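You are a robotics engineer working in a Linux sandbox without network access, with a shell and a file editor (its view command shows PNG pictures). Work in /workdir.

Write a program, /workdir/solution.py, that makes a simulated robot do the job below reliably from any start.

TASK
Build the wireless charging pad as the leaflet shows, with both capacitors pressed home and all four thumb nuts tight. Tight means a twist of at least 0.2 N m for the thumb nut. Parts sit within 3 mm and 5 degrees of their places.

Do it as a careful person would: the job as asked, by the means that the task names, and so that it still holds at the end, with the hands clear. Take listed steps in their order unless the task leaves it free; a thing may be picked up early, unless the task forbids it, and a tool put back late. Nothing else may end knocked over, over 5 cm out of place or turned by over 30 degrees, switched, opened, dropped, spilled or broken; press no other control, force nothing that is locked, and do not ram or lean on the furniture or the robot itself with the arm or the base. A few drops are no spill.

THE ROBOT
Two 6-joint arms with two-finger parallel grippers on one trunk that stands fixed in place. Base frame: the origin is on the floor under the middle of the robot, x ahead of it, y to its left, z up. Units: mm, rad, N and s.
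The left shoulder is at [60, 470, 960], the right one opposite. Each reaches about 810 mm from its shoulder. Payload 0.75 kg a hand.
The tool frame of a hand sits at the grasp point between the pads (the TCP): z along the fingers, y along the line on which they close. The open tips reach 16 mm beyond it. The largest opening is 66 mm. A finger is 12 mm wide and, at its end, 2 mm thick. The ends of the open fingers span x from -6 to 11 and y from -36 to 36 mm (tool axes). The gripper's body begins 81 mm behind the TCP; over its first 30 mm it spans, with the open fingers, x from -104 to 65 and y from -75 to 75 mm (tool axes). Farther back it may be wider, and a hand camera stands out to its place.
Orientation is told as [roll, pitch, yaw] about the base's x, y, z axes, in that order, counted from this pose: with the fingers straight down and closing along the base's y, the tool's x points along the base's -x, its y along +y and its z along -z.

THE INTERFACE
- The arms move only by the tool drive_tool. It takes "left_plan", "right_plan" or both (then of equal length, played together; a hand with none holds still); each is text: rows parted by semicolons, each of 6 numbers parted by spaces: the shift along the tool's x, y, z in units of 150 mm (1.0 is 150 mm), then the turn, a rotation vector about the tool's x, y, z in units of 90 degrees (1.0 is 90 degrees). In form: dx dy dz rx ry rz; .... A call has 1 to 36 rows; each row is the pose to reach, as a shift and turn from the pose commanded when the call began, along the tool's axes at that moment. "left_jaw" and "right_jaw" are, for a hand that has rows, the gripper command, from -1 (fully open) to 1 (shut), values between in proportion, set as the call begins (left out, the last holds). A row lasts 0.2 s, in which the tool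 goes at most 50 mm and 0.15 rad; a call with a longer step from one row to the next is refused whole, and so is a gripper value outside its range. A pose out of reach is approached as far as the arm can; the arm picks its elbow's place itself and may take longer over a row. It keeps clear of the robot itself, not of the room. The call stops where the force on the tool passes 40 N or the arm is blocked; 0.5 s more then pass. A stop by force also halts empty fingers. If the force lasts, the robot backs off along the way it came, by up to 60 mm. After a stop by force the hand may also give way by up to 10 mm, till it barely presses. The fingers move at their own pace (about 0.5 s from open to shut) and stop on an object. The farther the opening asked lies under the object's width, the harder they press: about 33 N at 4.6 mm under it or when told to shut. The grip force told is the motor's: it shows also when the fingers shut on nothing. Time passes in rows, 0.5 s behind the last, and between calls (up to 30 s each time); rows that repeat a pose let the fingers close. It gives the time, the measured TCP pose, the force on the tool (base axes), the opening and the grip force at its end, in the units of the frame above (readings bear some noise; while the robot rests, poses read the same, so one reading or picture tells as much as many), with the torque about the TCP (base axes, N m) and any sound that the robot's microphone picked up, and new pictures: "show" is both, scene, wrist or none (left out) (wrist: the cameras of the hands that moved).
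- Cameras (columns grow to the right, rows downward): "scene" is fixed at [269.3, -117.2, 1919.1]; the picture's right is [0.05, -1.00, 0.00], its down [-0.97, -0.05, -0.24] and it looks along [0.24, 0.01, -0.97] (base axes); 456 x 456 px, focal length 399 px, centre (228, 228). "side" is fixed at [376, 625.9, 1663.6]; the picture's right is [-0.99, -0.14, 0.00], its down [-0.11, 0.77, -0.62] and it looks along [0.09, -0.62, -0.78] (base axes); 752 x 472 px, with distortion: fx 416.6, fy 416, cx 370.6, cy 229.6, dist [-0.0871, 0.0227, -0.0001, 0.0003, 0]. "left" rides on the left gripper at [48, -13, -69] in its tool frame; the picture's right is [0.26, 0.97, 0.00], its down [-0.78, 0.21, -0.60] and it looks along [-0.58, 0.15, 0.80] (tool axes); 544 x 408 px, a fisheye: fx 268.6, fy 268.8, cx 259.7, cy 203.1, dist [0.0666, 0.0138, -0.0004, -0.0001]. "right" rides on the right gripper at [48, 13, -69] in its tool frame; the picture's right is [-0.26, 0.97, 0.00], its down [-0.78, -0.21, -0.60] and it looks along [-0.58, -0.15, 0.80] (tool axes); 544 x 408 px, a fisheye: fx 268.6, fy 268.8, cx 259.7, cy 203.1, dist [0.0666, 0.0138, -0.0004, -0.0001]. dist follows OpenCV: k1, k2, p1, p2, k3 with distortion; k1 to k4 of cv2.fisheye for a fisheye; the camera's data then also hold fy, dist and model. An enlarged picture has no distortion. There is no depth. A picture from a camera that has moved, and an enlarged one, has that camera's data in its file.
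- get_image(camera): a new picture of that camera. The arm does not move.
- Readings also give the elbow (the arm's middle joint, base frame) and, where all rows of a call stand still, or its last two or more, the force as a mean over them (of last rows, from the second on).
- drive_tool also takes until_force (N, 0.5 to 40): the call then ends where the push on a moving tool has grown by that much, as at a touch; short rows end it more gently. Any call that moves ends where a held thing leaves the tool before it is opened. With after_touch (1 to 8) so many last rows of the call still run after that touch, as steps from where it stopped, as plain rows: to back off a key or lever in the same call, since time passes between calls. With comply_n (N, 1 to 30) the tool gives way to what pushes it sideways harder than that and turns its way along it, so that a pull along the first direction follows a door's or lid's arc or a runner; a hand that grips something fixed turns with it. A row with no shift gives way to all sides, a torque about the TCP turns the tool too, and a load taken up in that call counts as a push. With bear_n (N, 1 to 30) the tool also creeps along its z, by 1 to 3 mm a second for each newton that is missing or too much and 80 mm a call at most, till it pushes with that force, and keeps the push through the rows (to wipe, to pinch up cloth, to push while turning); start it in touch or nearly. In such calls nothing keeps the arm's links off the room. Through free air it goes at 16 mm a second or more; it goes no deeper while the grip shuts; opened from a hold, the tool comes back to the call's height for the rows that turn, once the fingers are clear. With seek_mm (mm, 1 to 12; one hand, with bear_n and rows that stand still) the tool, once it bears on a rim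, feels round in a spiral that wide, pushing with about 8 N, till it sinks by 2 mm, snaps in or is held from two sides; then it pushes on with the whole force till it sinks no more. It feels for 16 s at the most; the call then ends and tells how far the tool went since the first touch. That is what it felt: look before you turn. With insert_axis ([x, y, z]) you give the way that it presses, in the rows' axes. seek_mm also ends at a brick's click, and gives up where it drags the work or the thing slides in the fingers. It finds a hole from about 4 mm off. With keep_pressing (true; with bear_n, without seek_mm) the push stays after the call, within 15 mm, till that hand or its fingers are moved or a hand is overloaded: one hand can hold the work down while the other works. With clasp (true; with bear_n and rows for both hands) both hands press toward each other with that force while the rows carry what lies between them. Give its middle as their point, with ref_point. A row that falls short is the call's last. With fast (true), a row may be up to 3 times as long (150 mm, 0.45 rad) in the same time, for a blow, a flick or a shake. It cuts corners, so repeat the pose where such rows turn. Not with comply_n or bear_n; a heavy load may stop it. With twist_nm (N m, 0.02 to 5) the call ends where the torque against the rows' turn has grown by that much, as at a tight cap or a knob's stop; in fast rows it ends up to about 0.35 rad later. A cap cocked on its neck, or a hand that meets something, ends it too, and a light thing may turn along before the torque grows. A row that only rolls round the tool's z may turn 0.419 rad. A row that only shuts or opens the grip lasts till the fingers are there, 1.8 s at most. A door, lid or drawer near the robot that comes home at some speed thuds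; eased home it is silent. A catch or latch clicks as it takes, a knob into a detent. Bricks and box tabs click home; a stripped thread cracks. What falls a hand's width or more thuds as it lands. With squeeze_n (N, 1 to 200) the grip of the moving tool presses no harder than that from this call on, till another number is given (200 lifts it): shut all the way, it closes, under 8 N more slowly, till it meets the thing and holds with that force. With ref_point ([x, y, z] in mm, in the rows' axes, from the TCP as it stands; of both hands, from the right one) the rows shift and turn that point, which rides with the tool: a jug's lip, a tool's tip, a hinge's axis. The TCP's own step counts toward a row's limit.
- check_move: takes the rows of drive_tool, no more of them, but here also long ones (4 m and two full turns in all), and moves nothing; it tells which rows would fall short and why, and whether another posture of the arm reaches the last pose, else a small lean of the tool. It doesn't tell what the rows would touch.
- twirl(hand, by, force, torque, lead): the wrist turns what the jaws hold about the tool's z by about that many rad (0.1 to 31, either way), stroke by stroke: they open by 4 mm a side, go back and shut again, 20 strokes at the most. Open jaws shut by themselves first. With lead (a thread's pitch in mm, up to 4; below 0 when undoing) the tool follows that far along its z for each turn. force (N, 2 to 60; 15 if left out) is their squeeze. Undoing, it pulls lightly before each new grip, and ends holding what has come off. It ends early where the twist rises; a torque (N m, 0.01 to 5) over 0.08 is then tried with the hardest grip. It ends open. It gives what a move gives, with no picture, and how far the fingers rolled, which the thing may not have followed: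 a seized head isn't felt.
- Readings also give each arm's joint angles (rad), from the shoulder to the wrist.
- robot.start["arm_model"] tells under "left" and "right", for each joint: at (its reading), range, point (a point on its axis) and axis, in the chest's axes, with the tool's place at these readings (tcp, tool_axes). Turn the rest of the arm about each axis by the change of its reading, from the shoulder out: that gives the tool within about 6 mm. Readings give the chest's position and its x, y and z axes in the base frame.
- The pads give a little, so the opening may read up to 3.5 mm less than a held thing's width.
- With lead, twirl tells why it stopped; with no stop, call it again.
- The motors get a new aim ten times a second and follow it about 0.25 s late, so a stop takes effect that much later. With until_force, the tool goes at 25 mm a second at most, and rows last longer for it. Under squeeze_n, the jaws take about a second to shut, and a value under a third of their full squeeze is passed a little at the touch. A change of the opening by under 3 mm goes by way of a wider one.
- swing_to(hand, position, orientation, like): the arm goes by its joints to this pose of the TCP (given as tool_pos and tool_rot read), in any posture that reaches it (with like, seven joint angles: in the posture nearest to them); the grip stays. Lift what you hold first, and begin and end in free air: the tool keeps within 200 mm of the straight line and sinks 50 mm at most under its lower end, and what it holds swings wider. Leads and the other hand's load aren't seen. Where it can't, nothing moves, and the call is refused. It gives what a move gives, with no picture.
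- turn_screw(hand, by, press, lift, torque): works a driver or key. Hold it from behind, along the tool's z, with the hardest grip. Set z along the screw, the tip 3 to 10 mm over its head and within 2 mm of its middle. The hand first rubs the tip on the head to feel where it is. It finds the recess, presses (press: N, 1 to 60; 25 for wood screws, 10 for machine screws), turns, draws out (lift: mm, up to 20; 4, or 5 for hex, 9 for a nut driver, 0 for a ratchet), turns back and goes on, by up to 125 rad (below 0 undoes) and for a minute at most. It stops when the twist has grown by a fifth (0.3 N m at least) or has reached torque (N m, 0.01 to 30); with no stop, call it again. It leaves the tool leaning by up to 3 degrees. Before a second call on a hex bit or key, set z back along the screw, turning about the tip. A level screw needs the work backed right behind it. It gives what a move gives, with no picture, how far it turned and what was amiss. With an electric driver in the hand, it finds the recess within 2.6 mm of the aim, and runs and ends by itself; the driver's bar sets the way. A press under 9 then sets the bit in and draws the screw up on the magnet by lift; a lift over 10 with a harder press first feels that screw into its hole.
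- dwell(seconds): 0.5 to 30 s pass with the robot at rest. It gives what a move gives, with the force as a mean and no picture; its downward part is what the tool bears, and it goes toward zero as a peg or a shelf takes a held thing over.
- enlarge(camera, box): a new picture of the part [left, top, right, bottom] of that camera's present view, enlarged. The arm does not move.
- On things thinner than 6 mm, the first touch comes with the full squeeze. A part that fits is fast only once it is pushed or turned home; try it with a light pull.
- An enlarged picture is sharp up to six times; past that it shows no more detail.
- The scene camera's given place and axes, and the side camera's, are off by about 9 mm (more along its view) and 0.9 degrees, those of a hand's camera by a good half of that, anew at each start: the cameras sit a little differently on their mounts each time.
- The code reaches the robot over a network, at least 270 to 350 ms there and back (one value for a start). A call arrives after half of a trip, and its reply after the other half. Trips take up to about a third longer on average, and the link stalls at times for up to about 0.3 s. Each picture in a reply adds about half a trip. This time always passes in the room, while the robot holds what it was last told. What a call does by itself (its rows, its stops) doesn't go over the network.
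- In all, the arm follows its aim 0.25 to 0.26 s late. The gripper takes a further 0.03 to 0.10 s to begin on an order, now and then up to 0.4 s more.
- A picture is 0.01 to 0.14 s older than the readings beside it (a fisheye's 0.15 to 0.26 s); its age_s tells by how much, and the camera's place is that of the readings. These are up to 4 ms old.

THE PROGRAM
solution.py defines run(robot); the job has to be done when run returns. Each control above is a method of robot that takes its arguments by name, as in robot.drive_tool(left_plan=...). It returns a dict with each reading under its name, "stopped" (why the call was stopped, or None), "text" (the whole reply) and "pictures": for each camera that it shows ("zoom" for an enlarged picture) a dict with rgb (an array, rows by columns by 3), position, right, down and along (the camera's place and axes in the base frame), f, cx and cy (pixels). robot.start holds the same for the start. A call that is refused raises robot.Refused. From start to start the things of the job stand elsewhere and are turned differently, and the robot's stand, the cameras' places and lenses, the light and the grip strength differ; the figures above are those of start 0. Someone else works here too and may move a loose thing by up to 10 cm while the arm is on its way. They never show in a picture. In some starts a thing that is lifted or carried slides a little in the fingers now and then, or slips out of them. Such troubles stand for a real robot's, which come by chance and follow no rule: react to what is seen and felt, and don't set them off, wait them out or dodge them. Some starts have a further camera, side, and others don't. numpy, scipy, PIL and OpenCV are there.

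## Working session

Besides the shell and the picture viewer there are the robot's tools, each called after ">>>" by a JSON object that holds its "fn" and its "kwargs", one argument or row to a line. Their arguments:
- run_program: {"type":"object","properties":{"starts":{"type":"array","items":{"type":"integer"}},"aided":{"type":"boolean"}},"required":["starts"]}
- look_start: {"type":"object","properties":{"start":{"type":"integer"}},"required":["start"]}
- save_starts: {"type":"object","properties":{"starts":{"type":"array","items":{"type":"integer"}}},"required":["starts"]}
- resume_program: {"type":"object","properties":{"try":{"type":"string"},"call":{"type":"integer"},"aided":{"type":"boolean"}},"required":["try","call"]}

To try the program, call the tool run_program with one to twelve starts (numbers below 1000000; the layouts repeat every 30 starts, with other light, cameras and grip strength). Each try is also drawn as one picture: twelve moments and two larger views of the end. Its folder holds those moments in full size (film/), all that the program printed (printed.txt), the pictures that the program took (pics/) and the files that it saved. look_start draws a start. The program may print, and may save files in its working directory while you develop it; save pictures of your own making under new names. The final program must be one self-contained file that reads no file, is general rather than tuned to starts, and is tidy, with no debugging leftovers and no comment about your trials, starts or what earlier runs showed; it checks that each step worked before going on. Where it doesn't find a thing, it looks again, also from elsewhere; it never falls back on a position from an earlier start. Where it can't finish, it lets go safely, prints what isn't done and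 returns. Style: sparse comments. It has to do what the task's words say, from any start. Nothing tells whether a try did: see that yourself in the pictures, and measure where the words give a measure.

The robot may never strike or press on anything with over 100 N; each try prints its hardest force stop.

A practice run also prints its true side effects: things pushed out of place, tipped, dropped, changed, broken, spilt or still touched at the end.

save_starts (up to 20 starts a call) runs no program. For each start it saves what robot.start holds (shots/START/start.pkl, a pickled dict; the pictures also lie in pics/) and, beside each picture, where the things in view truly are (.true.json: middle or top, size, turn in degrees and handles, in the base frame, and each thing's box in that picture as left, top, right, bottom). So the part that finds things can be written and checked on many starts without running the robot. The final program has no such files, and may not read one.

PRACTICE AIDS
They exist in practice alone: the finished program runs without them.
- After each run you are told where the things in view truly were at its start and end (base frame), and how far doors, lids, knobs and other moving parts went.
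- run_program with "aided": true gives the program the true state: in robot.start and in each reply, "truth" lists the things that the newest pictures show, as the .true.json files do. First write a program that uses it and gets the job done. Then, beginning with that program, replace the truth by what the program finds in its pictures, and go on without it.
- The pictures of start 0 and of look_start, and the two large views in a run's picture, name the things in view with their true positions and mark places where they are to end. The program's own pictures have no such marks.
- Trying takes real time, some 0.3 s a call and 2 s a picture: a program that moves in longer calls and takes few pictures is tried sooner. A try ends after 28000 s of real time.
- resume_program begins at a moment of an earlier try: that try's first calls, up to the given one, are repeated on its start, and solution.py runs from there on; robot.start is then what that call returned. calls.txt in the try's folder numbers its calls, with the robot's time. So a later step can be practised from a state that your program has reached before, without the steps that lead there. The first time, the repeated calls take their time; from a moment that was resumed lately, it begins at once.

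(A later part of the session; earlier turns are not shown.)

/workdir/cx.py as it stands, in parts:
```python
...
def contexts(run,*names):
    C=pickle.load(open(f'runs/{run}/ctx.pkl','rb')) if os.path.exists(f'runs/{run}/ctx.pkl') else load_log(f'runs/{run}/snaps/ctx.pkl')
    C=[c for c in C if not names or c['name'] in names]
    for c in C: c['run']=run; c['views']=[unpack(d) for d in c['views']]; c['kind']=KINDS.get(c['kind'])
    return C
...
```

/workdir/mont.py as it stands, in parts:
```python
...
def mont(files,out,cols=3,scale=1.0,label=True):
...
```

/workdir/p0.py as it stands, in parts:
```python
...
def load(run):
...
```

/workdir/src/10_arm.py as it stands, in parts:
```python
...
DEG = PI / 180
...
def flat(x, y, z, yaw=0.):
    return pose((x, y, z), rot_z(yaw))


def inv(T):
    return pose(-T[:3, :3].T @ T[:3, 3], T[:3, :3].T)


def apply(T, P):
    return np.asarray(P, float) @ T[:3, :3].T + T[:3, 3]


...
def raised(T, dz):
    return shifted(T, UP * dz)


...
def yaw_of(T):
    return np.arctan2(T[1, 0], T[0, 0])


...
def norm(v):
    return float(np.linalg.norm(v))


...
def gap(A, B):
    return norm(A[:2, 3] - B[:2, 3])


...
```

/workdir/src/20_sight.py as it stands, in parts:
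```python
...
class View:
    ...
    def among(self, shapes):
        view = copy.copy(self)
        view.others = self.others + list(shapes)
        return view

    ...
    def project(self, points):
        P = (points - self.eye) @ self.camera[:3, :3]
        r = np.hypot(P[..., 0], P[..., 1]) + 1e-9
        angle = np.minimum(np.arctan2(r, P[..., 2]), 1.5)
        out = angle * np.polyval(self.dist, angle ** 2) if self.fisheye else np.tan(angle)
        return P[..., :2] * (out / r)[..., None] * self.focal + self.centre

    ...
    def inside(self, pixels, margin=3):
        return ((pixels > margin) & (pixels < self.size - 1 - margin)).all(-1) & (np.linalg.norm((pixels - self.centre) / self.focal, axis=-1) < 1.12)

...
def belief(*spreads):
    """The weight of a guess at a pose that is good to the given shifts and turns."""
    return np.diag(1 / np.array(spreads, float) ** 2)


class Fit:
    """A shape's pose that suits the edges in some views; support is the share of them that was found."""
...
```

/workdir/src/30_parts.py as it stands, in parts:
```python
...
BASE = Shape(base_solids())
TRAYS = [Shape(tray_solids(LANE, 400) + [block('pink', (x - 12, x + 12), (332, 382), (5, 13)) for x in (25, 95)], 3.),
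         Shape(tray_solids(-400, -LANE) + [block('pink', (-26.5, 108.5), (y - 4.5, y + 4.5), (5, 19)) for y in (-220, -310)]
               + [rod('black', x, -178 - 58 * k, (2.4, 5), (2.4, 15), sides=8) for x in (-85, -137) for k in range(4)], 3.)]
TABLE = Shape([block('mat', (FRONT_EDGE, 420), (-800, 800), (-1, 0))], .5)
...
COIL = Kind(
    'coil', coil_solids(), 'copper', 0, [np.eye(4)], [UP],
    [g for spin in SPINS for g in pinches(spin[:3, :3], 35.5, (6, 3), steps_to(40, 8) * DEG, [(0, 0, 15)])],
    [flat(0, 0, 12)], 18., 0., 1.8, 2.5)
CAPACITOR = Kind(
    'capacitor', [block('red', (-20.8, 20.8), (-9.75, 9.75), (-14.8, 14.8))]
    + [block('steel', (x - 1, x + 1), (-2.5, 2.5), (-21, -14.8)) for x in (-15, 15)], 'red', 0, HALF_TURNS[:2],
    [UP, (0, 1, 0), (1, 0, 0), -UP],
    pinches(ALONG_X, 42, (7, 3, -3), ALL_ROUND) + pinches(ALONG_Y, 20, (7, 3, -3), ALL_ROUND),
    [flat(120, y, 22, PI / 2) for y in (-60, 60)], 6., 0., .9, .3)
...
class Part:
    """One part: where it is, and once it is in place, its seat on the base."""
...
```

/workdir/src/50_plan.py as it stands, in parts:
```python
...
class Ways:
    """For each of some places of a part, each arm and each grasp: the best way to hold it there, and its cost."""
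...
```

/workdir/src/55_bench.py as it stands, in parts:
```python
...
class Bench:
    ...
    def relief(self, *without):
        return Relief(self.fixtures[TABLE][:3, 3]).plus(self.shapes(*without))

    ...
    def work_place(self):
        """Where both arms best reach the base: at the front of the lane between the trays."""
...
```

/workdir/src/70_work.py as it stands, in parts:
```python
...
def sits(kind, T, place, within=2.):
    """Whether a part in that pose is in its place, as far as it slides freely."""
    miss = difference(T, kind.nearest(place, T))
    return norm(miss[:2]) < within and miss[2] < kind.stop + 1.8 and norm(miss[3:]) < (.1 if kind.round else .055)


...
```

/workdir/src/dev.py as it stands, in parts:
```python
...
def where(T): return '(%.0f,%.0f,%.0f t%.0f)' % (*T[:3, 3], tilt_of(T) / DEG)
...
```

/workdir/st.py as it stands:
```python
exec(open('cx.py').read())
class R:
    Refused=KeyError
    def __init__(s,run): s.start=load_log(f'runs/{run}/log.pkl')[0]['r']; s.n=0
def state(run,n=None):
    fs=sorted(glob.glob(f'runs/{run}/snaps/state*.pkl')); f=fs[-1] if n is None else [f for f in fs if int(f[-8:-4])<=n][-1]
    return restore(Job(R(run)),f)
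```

```bash
cd /workdir && export OMP_NUM_THREADS=1 && ls shots | tr '\n' ' '; python3 - <<'E'
import json,glob
print(glob.glob('shots/0/*'),glob.glob('shots/0/pics/*'))
f=glob.glob('shots/26/pics/*scene*.true.json')[0]
for t in json.load(open(f)) if isinstance(json.load(open(f)),list) else json.load(open(f)).get('things'): print({k:v for k,v in t.items() if k!='box'})
E
cat > c8.py <<'E'
exec(open('st.py').read())
for run in sorted(glob.glob('runs/02[13]_*')):
    run=run[5:]; job=state(run); b=job.bench
    if not b.fixtures: continue
    b.parts=[]; b.base=b.work_place(); t=b.fixtures[TABLE]
    b.parts=[Part(COIL,b.base@COIL.seats[0])]
    g=Ways(job.arms,b.relief(),CAPACITOR,[b.base@s for s in CAPACITOR.seats])
    w20=CAPACITOR.widths<30
    print(run,'table',where(t),'%.0f'%(yaw_of(t)/DEG),'base',where(b.base),'%.0f'%(yaw_of(b.base)/DEG),'w20',g.cost[:,:,w20].min((1,2)).round(1),'w42',g.cost[:,:,~w20].min((1,2)).round(1))
E
python3 c8.py
```

```text
0 1 10 11 12 13 14 15 16 17 18 19 2 20 21 22 23 24 25 26 27 28 29 3 4 5 6 7 8 9 ['shots/0/start.pkl', 'shots/0/pics'] ['shots/0/pics/000_scene.png', 'shots/0/pics/000_left.json', 'shots/0/pics/000_left.png', 'shots/0/pics/000_side.true.json', 'shots/0/pics/000_scene.json', 'shots/0/pics/000_scene.true.json', 'shots/0/pics/000_right.true.json', 'shots/0/pics/000_right.png', 'shots/0/pics/000_left.true.json', 'shots/0/pics/000_side.json', 'shots/0/pics/000_right.json', 'shots/0/pics/000_side.png']
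{'name': 'pad base', 'centre': [599.0, 79.0, 774.0], 'size': [180.0, 228.0, 67.0], 'yaw': -86.0, 'tilt': 0, 'foot_top_z': [740.0, 807.0]}
{'name': 'ferrite bar', 'centre': [462.0, 419.0, 751.0], 'size': [50.0, 15.0, 12.0], 'yaw': -169.0, 'tilt': 0, 'foot_top_z': [745.0, 757.0]}
{'name': 'ferrite bar', 'centre': [764.0, 531.0, 746.0], 'size': [50.0, 15.0, 12.0], 'yaw': 70.0, 'tilt': 0, 'foot_top_z': [740.0, 752.0]}
{'name': 'ferrite bar', 'centre': [526.0, 599.0, 746.0], 'size': [50.0, 15.0, 12.0], 'yaw': -20.0, 'tilt': 0, 'foot_top_z': [740.0, 752.0]}
{'name': 'ferrite bar', 'centre': [545.0, 425.0, 751.0], 'size': [50.0, 15.0, 12.0], 'yaw': 162.0, 'tilt': 0, 'foot_top_z': [745.0, 757.0]}
{'name': 'ferrite bar', 'centre': [597.0, 555.0, 746.0], 'size': [50.0, 15.0, 12.0], 'yaw': -154.0, 'tilt': 0, 'foot_top_z': [740.0, 752.0]}
{'name': 'ferrite bar', 'centre': [497.0, 310.0, 751.0], 'size': [50.0, 15.0, 12.0], 'yaw': -157.0, 'tilt': 0, 'foot_top_z': [745.0, 757.0]}
{'name': 'copper coil', 'centre': [631.0, 310.0, 757.0], 'size': [148.0, 180.0, 24.0], 'yaw': -90.0, 'tilt': 0, 'foot_top_z': [745.0, 769.0]}
{'name': 'clear cover', 'centre': [641.0, -175.0, 770.0], 'size': [176.0, 168.0, 22.0], 'yaw': -90.0, 'tilt': 0, 'foot_top_z': [759.0, 781.0]}
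{'name': 'spacer', 'centre': [570.0, -350.0, 760.0], 'size': [16.0, 16.0, 40.0], 'yaw': -78.0, 'tilt': 0, 'foot_top_z': [740.0, 780.0]}
{'name': 'spacer', 'centre': [458.0, -187.0, 765.0], 'size': [16.0, 16.0, 40.0], 'yaw': -49.0, 'tilt': 0, 'foot_top_z': [745.0, 785.0]}
{'name': 'spacer', 'centre': [530.0, -102.0, 765.0], 'size': [16.0, 16.0, 40.0], 'yaw': -123.0, 'tilt': 0, 'foot_top_z': [745.0, 785.0]}
{'name': 'spacer', 'centre': [455.0, -297.0, 765.0], 'size': [16.0, 16.0, 40.0], 'yaw': 138.0, 'tilt': 0, 'foot_top_z': [745.0, 785.0]}
{'name': 'film capacitor', 'centre': [687.0, 532.0, 758.0], 'size': [42.0, 20.0, 36.0], 'yaw': -137.0, 'tilt': 0, 'foot_top_z': [740.0, 776.0]}
{'name': 'film capacitor', 'centre': [660.0, 442.0, 759.0], 'size': [42.0, 20.0, 36.0], 'yaw': 55.0, 'tilt': 81, 'foot_top_z': [744.0, 773.0]}
{'name': 'thumb nut', 'centre': [415.0, 98.0, 747.0], 'size': [25.0, 25.0, 14.0], 'yaw': 167.0, 'tilt': 0, 'foot_top_z': [740.0, 754.0]}
021_start0 table (595,-62,740 t0) -0 base (453,-36,751 t0) -1 w20 [   1.6 1000. ] w42 [0.8 2.7]
021_start10 table (553,85,740 t0) -0 base (410,66,751 t0) -4 w20 [1.8 0.6] w42 [2.  0.2]
021_start15 table (492,93,740 t0) 0 base (397,77,751 t0) 173 w20 [0. 0.] w42 [0.  0.1]
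021_start16 table (500,86,740 t0) -1 base (391,65,751 t0) 2 w20 [1.3 0.1] w42 [1.7 0.1]
021_start19 table (496,40,740 t0) -0 base (390,19,751 t0) 3 w20 [1.3 0.3] w42 [0.8 0.3]
021_start2 table (500,50,740 t0) 1 base (390,24,751 t0) 3 w20 [1.3 0.3] w42 [1.  0.3]
021_start3 table (450,-52,740 t0) 1 base (391,-37,751 t0) -5 w20 [0.2 1.7] w42 [0.2 1.2]
021_start4 table (595,93,740 t0) 0 base (453,69,751 t0) 3 w20 [4.4 0.9] w42 [4.4 0.4]
021_start6 table (594,32,740 t0) -0 base (451,9,751 t0) 3 w20 [4.4 1.7] w42 [1.7 1.2]
021_start7 table (503,-18,740 t0) -1 base (390,-0,751 t0) -8 w20 [0.3 1.4] w42 [0.5 0.7]
021_start8 table (503,-14,740 t0) -0 base (390,-0,751 t0) -6 w20 [0.4 1.1] w42 [0.4 0.7]
021_start9 table (493,-63,740 t0) -0 base (390,-43,751 t0) -4 w20 [0.2 1.6] w42 [0.2 1.4]
023_start0 table (593,-62,740 t0) -0 base (451,-38,751 t0) 1 w20 [1.7 3.9] w42 [0.8 2.6]
023_start13 table (600,38,740 t0) -0 base (458,21,751 t0) 5 w20 [1000.     1.4] w42 [2.3 1.1]
023_start15 table (492,93,740 t0) 0 base (396,80,751 t0) 171 w20 [0. 0.] w42 [0. 0.]
023_start16 table (502,87,740 t0) -1 base (391,65,751 t0) 2 w20 [1.3 0.1] w42 [1.7 0.1]
023_start19 table (496,39,740 t0) -0 base (390,17,751 t0) 2 w20 [1.1 0.4] w42 [0.8 0.4]
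023_start2 table (501,50,740 t0) 1 base (389,27,751 t0) -2 w20 [0.8 0.5] w42 [0.9 0.4]
023_start22 table (551,43,740 t0) 0 base (409,15,751 t0) 1 w20 [1.3 0.8] w42 [1.1 0.6]
023_start26 table (605,89,740 t0) 0 base (463,66,751 t0) 2 w20 [1000.     1.2] w42 [1000.     0.6]
023_start5 table (551,-13,740 t0) -0 base (409,-0,751 t0) 4 w20 [1.4 0.7] w42 [0.8 0.7]
023_start6 table (593,32,740 t0) -0 base (451,13,751 t0) -5 w20 [1.9 3.9] w42 [1.7 1.2]
023_start7 table (503,-17,740 t0) -1 base (390,0,751 t0) 2 w20 [0.8 0.5] w42 [0.6 0.4]
023_start9 table (493,-63,740 t0) -0 base (390,-40,751 t0) -2 w20 [0.3 1.4] w42 [0.2 1.3]
```

```bash
cd /workdir && export OMP_NUM_THREADS=1 && python3 - <<'E'
exec(open('st.py').read())
import json
xs=[]
for s in range(30):
    T=json.load(open(f'shots/{s}/pics/000_scene.true.json')); T=T if isinstance(T,list) else T['things']
    b=[t for t in T if t['name']=='pad base']; xs.append('%d:%s'%(s,b and [int(b[0]['centre'][0]),int(b[0]['centre'][1]),int(b[0]['yaw'])]))
print(' '.join(xs))
best=[]
for run in ('023_start5','023_start6','023_start9','023_start13','023_start19','023_start22','023_start15'):
    for c in contexts(run,'refit','held'):
        st=state(run,c['n']); B=st.bench.base
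        if B is None: continue
        v=c['views'][0]; rel=apply(inv(B),v.eye)
        out=max(abs(rel[1])-90,rel[0]-138,-90-rel[0])
        if out>30:
            p=apply(B,np.clip(rel,(-90,-90,-5),(138,90,-5)))
            px=v.project(p)
            if v.inside(px,30) and norm(p-v.eye)<230: best.append((np.arctan2(rel[2],out),run,c['n'],v,px))
        if c['n']>160: break
best.sort(key=lambda b:b[0]); ims=[]; seen=set()
for a,run,n,v,px in best:
    if (run,n//15) in seen: continue
    seen.add((run,n//15)); im=np.uint8(255*(v.rgb/255.)**.7)[:,:,::-1].copy(); cv2.circle(im,tuple(px.astype(int)),3,(0,255,0)); cv2.putText(im,'%s %d %.0f'%(run,n,a/DEG),(2,12),0,.45,(0,255,255)); ims.append(im)
mont(ims[:6],'v/a.png',3)
E
```

```text
0:[600, -60, -90] 1:[497, 76, -86] 2:[500, 40, -90] 3:[446, -54, -93] 4:[589, 78, -88] 5:[542, -2, -86] 6:[600, 40, -90] 7:[477, -6, -89] 8:[539, -17, -94] 9:[492, -50, -94] 10:[535, 86, -98] 11:[496, -39, -89] 12:[556, 105, -89] 13:[587, 30, -88] 14:[500, 90, -90] 15:[519, 84, 78] 16:[500, 90, -90] 17:[535, 95, -85] 18:[507, 28, -88] 19:[502, 55, -90] 20:[497, 83, -93] 21:[568, 28, -85] 22:[551, 24, -89] 23:[483, -99, -85] 24:[505, -13, -92] 25:[550, 90, -90] 26:[599, 79, -86] 27:[493, 31, -90] 28:[600, 90, -90] 29:[541, 101, -85]
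```

View /workdir/v/a.png

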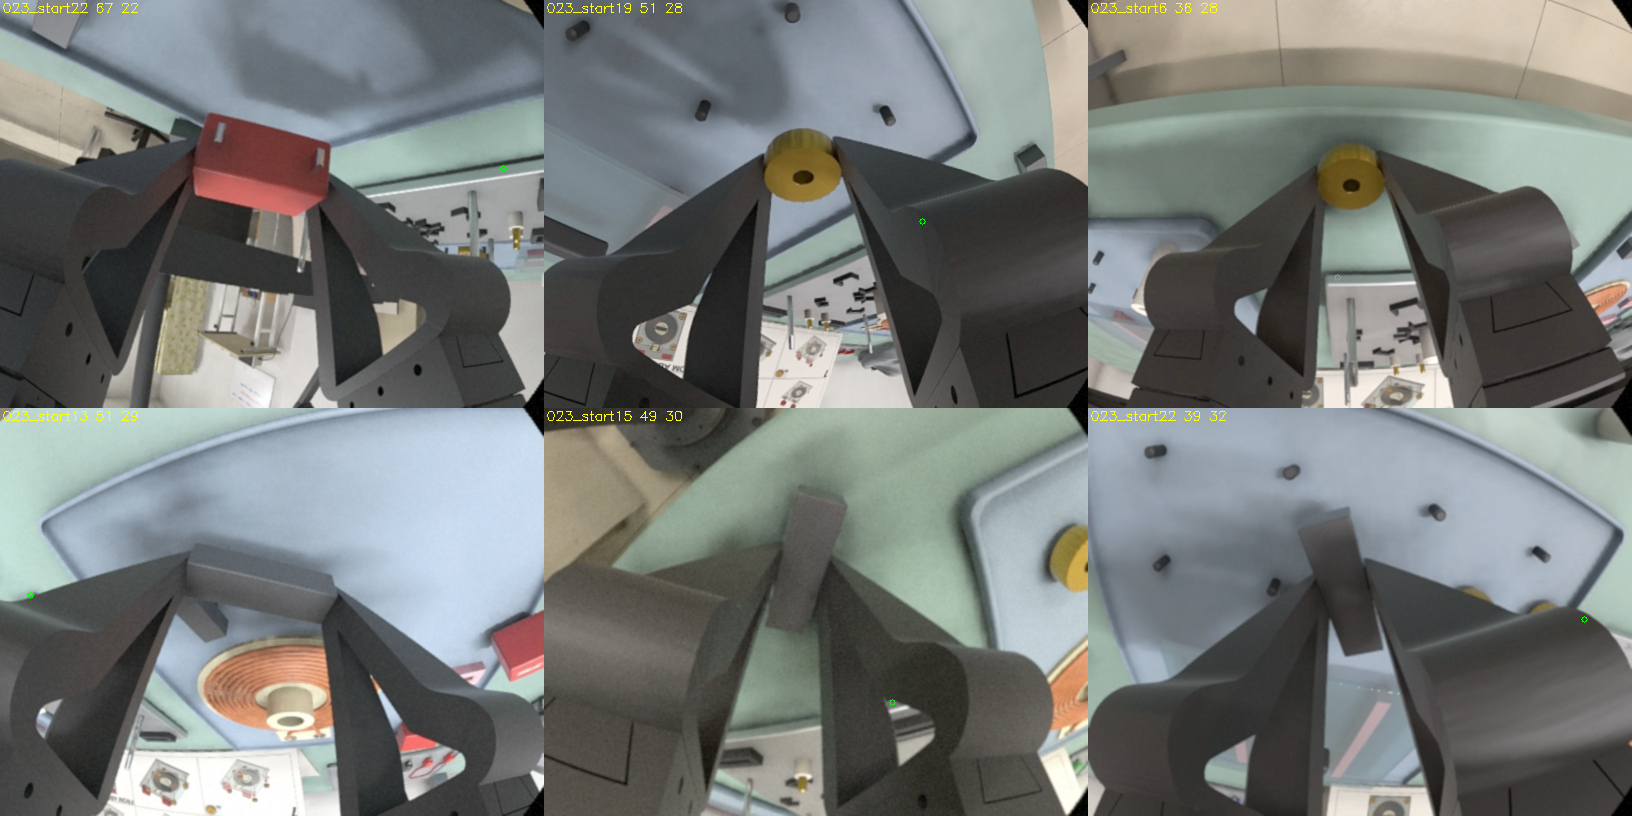

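```bash
cd /workdir && export OMP_NUM_THREADS=1 && python3 - <<'E'
exec(open('st.py').read())
ims=[]
for run,n,box in (('023_start22',67,(370,130,544,260)),('023_start19',51,(210,220,384,350)),('023_start6',36,(200,240,374,370)),('023_start13',51,(0,130,174,260))):
    c=[c for c in contexts(run,'refit','held') if c['n']==n][0]; v=c['views'][0]
    im=np.uint8(255*(v.rgb/255.)**.6)[box[1]:box[3],box[0]:box[2],::-1]; ims.append(cv2.resize(im,None,fx=4,fy=4,interpolation=cv2.INTER_CUBIC))
mont(ims,'v/a.png',2)
E
grep -il "feet\|foot" *.py *.md *.txt 2>/dev/null | head
```

```text
p2.py
s3.py
solution.py
```

View /workdir/v/a.png

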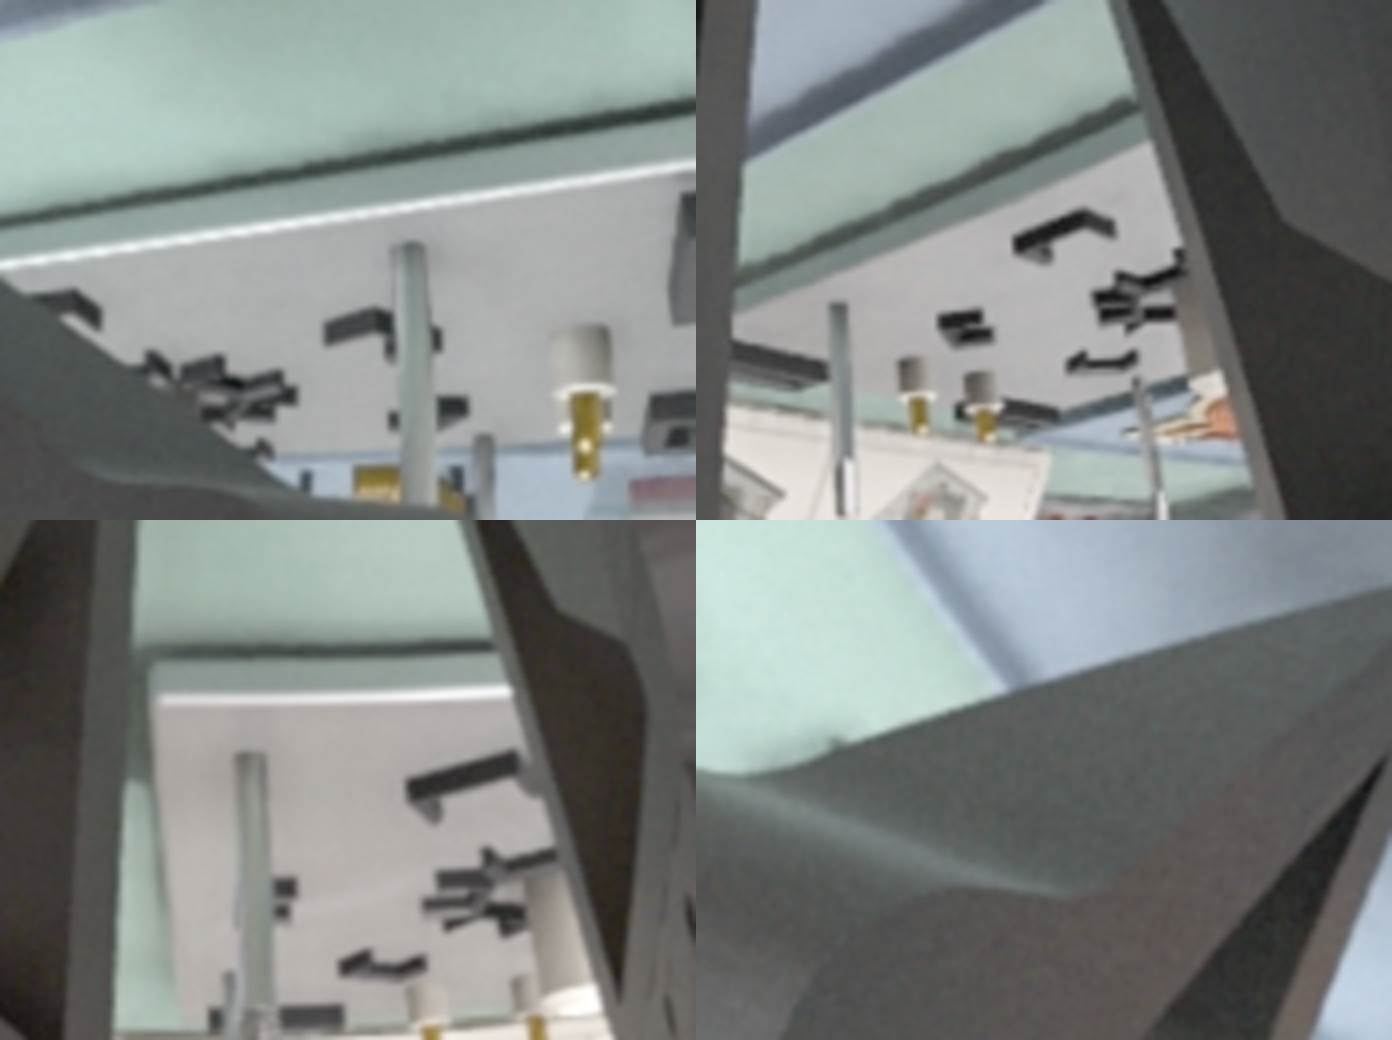

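```bash
cd /workdir && export OMP_NUM_THREADS=1 && cat > c9.py <<'E'
exec(open('st.py').read())
job=state('023_start26'); b=job.bench; w20=CAPACITOR.widths<30
for x in (420,430,440,450,460):
  for y in (0,30,50,66,80):
    out=[]
    for yaw in (-8,0,8):
        b.base=flat(x,y,751,yaw*DEG); b.parts=[Part(COIL,b.base@COIL.seats[0])]
        g=Ways(job.arms,b.relief(*TRAYS),CAPACITOR,[b.base@s for s in CAPACITOR.seats])
        out.append('%5.1f/%5.1f'%(min(g.cost[:,:,w20].min((1,2)).max(),99),min(g.cost[:,:,~w20].min((1,2)).max(),99)))
    print(x,y,*out)
E
python3 c9.py
```

```text
420 0   2.9/  1.0   1.3/  0.9   2.9/  1.0
420 30   1.9/  1.3   1.8/  1.4   2.3/  1.6
420 50   1.4/  2.0   2.3/  2.1   1.9/  2.2
420 66   1.4/  1.9   2.4/  2.3   1.6/  2.8
420 80   1.7/  1.5   2.0/  1.8   1.3/  2.1
430 0   3.8/  1.1   1.5/  1.0   3.8/  1.1
430 30   2.5/  1.5   2.2/  1.7   2.9/  1.8
430 50   1.9/  2.4   2.8/  2.4   2.2/  2.5
430 66   1.7/  2.1   3.0/  2.6   1.9/  3.4
430 80   1.9/  1.7   2.5/  2.0   1.6/  2.4
440 0  99.0/  1.3   1.9/  1.2  99.0/  1.3
440 30   3.3/  1.8   2.7/  2.0   3.8/  2.0
440 50   2.6/  2.8   3.7/  2.8   2.7/  3.0
440 66   2.0/  2.4   3.9/  3.1   2.2/  4.1
440 80   2.2/  1.9   3.1/  2.3   1.9/  2.9
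450 0  99.0/  1.5   2.4/  1.3  99.0/  1.5
450 30   4.6/  2.2   3.5/  2.2  99.0/  2.3
450 50   3.4/  3.3  99.0/  3.4   3.5/  3.6
450 66   2.8/  2.8  99.0/  3.8   2.7/ 99.0
450 80   2.7/  2.1   4.1/  2.7   2.3/  3.5
460 0  99.0/  1.7   3.0/  1.6  99.0/  1.7
460 30  99.0/  2.5  99.0/  2.6  99.0/  2.7
460 50  99.0/  4.1  99.0/  4.2  99.0/ 99.0
460 66   3.9/  3.4  99.0/ 99.0   3.5/ 99.0
460 80   3.5/  2.5  99.0/  3.2   2.8/  4.3
```

```bash
cd /workdir && export OMP_NUM_THREADS=1 && cat > c10.py <<'E'
exec(open('st.py').read())
import collections
P=collections.defaultdict(list); A=collections.defaultdict(list); H=collections.defaultdict(list)
for run in sorted(glob.glob('runs/02[13]_*')):
    run=run[5:]
    try: C=contexts(run,'inspect','held')
    except Exception: continue
    prev=None
    for c in C:
        kind=c['kind']
        if c['name']=='held':
            if prev is None or c['n']-prev>9 and 0: pass
            H[kind.name].append(c['support']); continue
        P[kind.name].append(c['support'])
        views=c['views']
        B=[T for s,T in views[0].others if s is BASE][0]
        for seat in kind.seats:
            place=B@seat
            if gap(place,c['pose'])<10 or any(s is kind.shape and gap(T,place)<15 for s,T in views[0].others): continue
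            vs=[v.among([(kind.shape,c['pose'])]) for v in views]
            fits=[Fit(vs, kind.shape, raised(place,kind.stop), belief(2, 2, 3, .06, .06, .06), reach, doubtful=True) for reach in (3., 6.)]
            f=max(fits, key=lambda fit: fit.support + .04 * sits(kind, fit.pose, place))
            if f.count>100: A[kind.name].append(f.support*(1 if sits(kind,f.pose,place) else -1))
for k in P: print(k,'present',np.sort(P[k])[:8],len(P[k]),'absent',np.sort(A[k])[-6:],len(A[k]),'held',np.percentile(H[k],[0,2,10,50]))
E
python3 c10.py; grep -h -B1 "skew" runs/02[13]_*/out.txt | grep held | awk '{print substr($4,1,4)}' | sort -n | head -20 | tr '\n' ' '
```

```text
spacer present [0.67 0.7  0.7  0.74 0.75 0.76 0.81 0.81] 39 absent [0.2  0.21 0.22 0.22 0.27 0.34] 50 held [0.67 0.72 0.76 0.81]
cover present [0.66 0.67 0.69 0.69 0.7  0.74 0.79 0.8 ] 9 absent [] 0 held [0.51 0.52 0.57 0.64]
thumb nut present [0.61 0.7  0.71 0.71 0.72 0.73 0.73 0.74] 54 absent [0.33 0.33 0.35 0.36 0.4  0.43] 72 held [0.75 0.78 0.84 0.89]
ferrite bar present [0.68 0.73 0.76 0.76 0.78 0.78 0.79 0.79] 37 absent [0.5  0.5  0.51 0.52 0.58 0.61] 86 held [0.59 0.67 0.74 0.8 ]
coil present [0.68 0.68 0.7  0.7  0.71 0.72] 6 absent [] 0 held [0.53 0.53 0.55 0.64]
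capacitor present [0.75 0.77 0.8  0.82 0.82 0.82 0.83 0.85] 20 absent [0.13 0.14 0.16 0.24 0.25 0.35] 12 held [0.34 0.72 0.78 0.85]
0.48 0.54 0.55 0.55 0.56 0.56 0.57 0.59 0.60 0.62 0.62 0.63 0.63 0.64 0.64 0.64 0.65 0.66 0.68 0.69 
```

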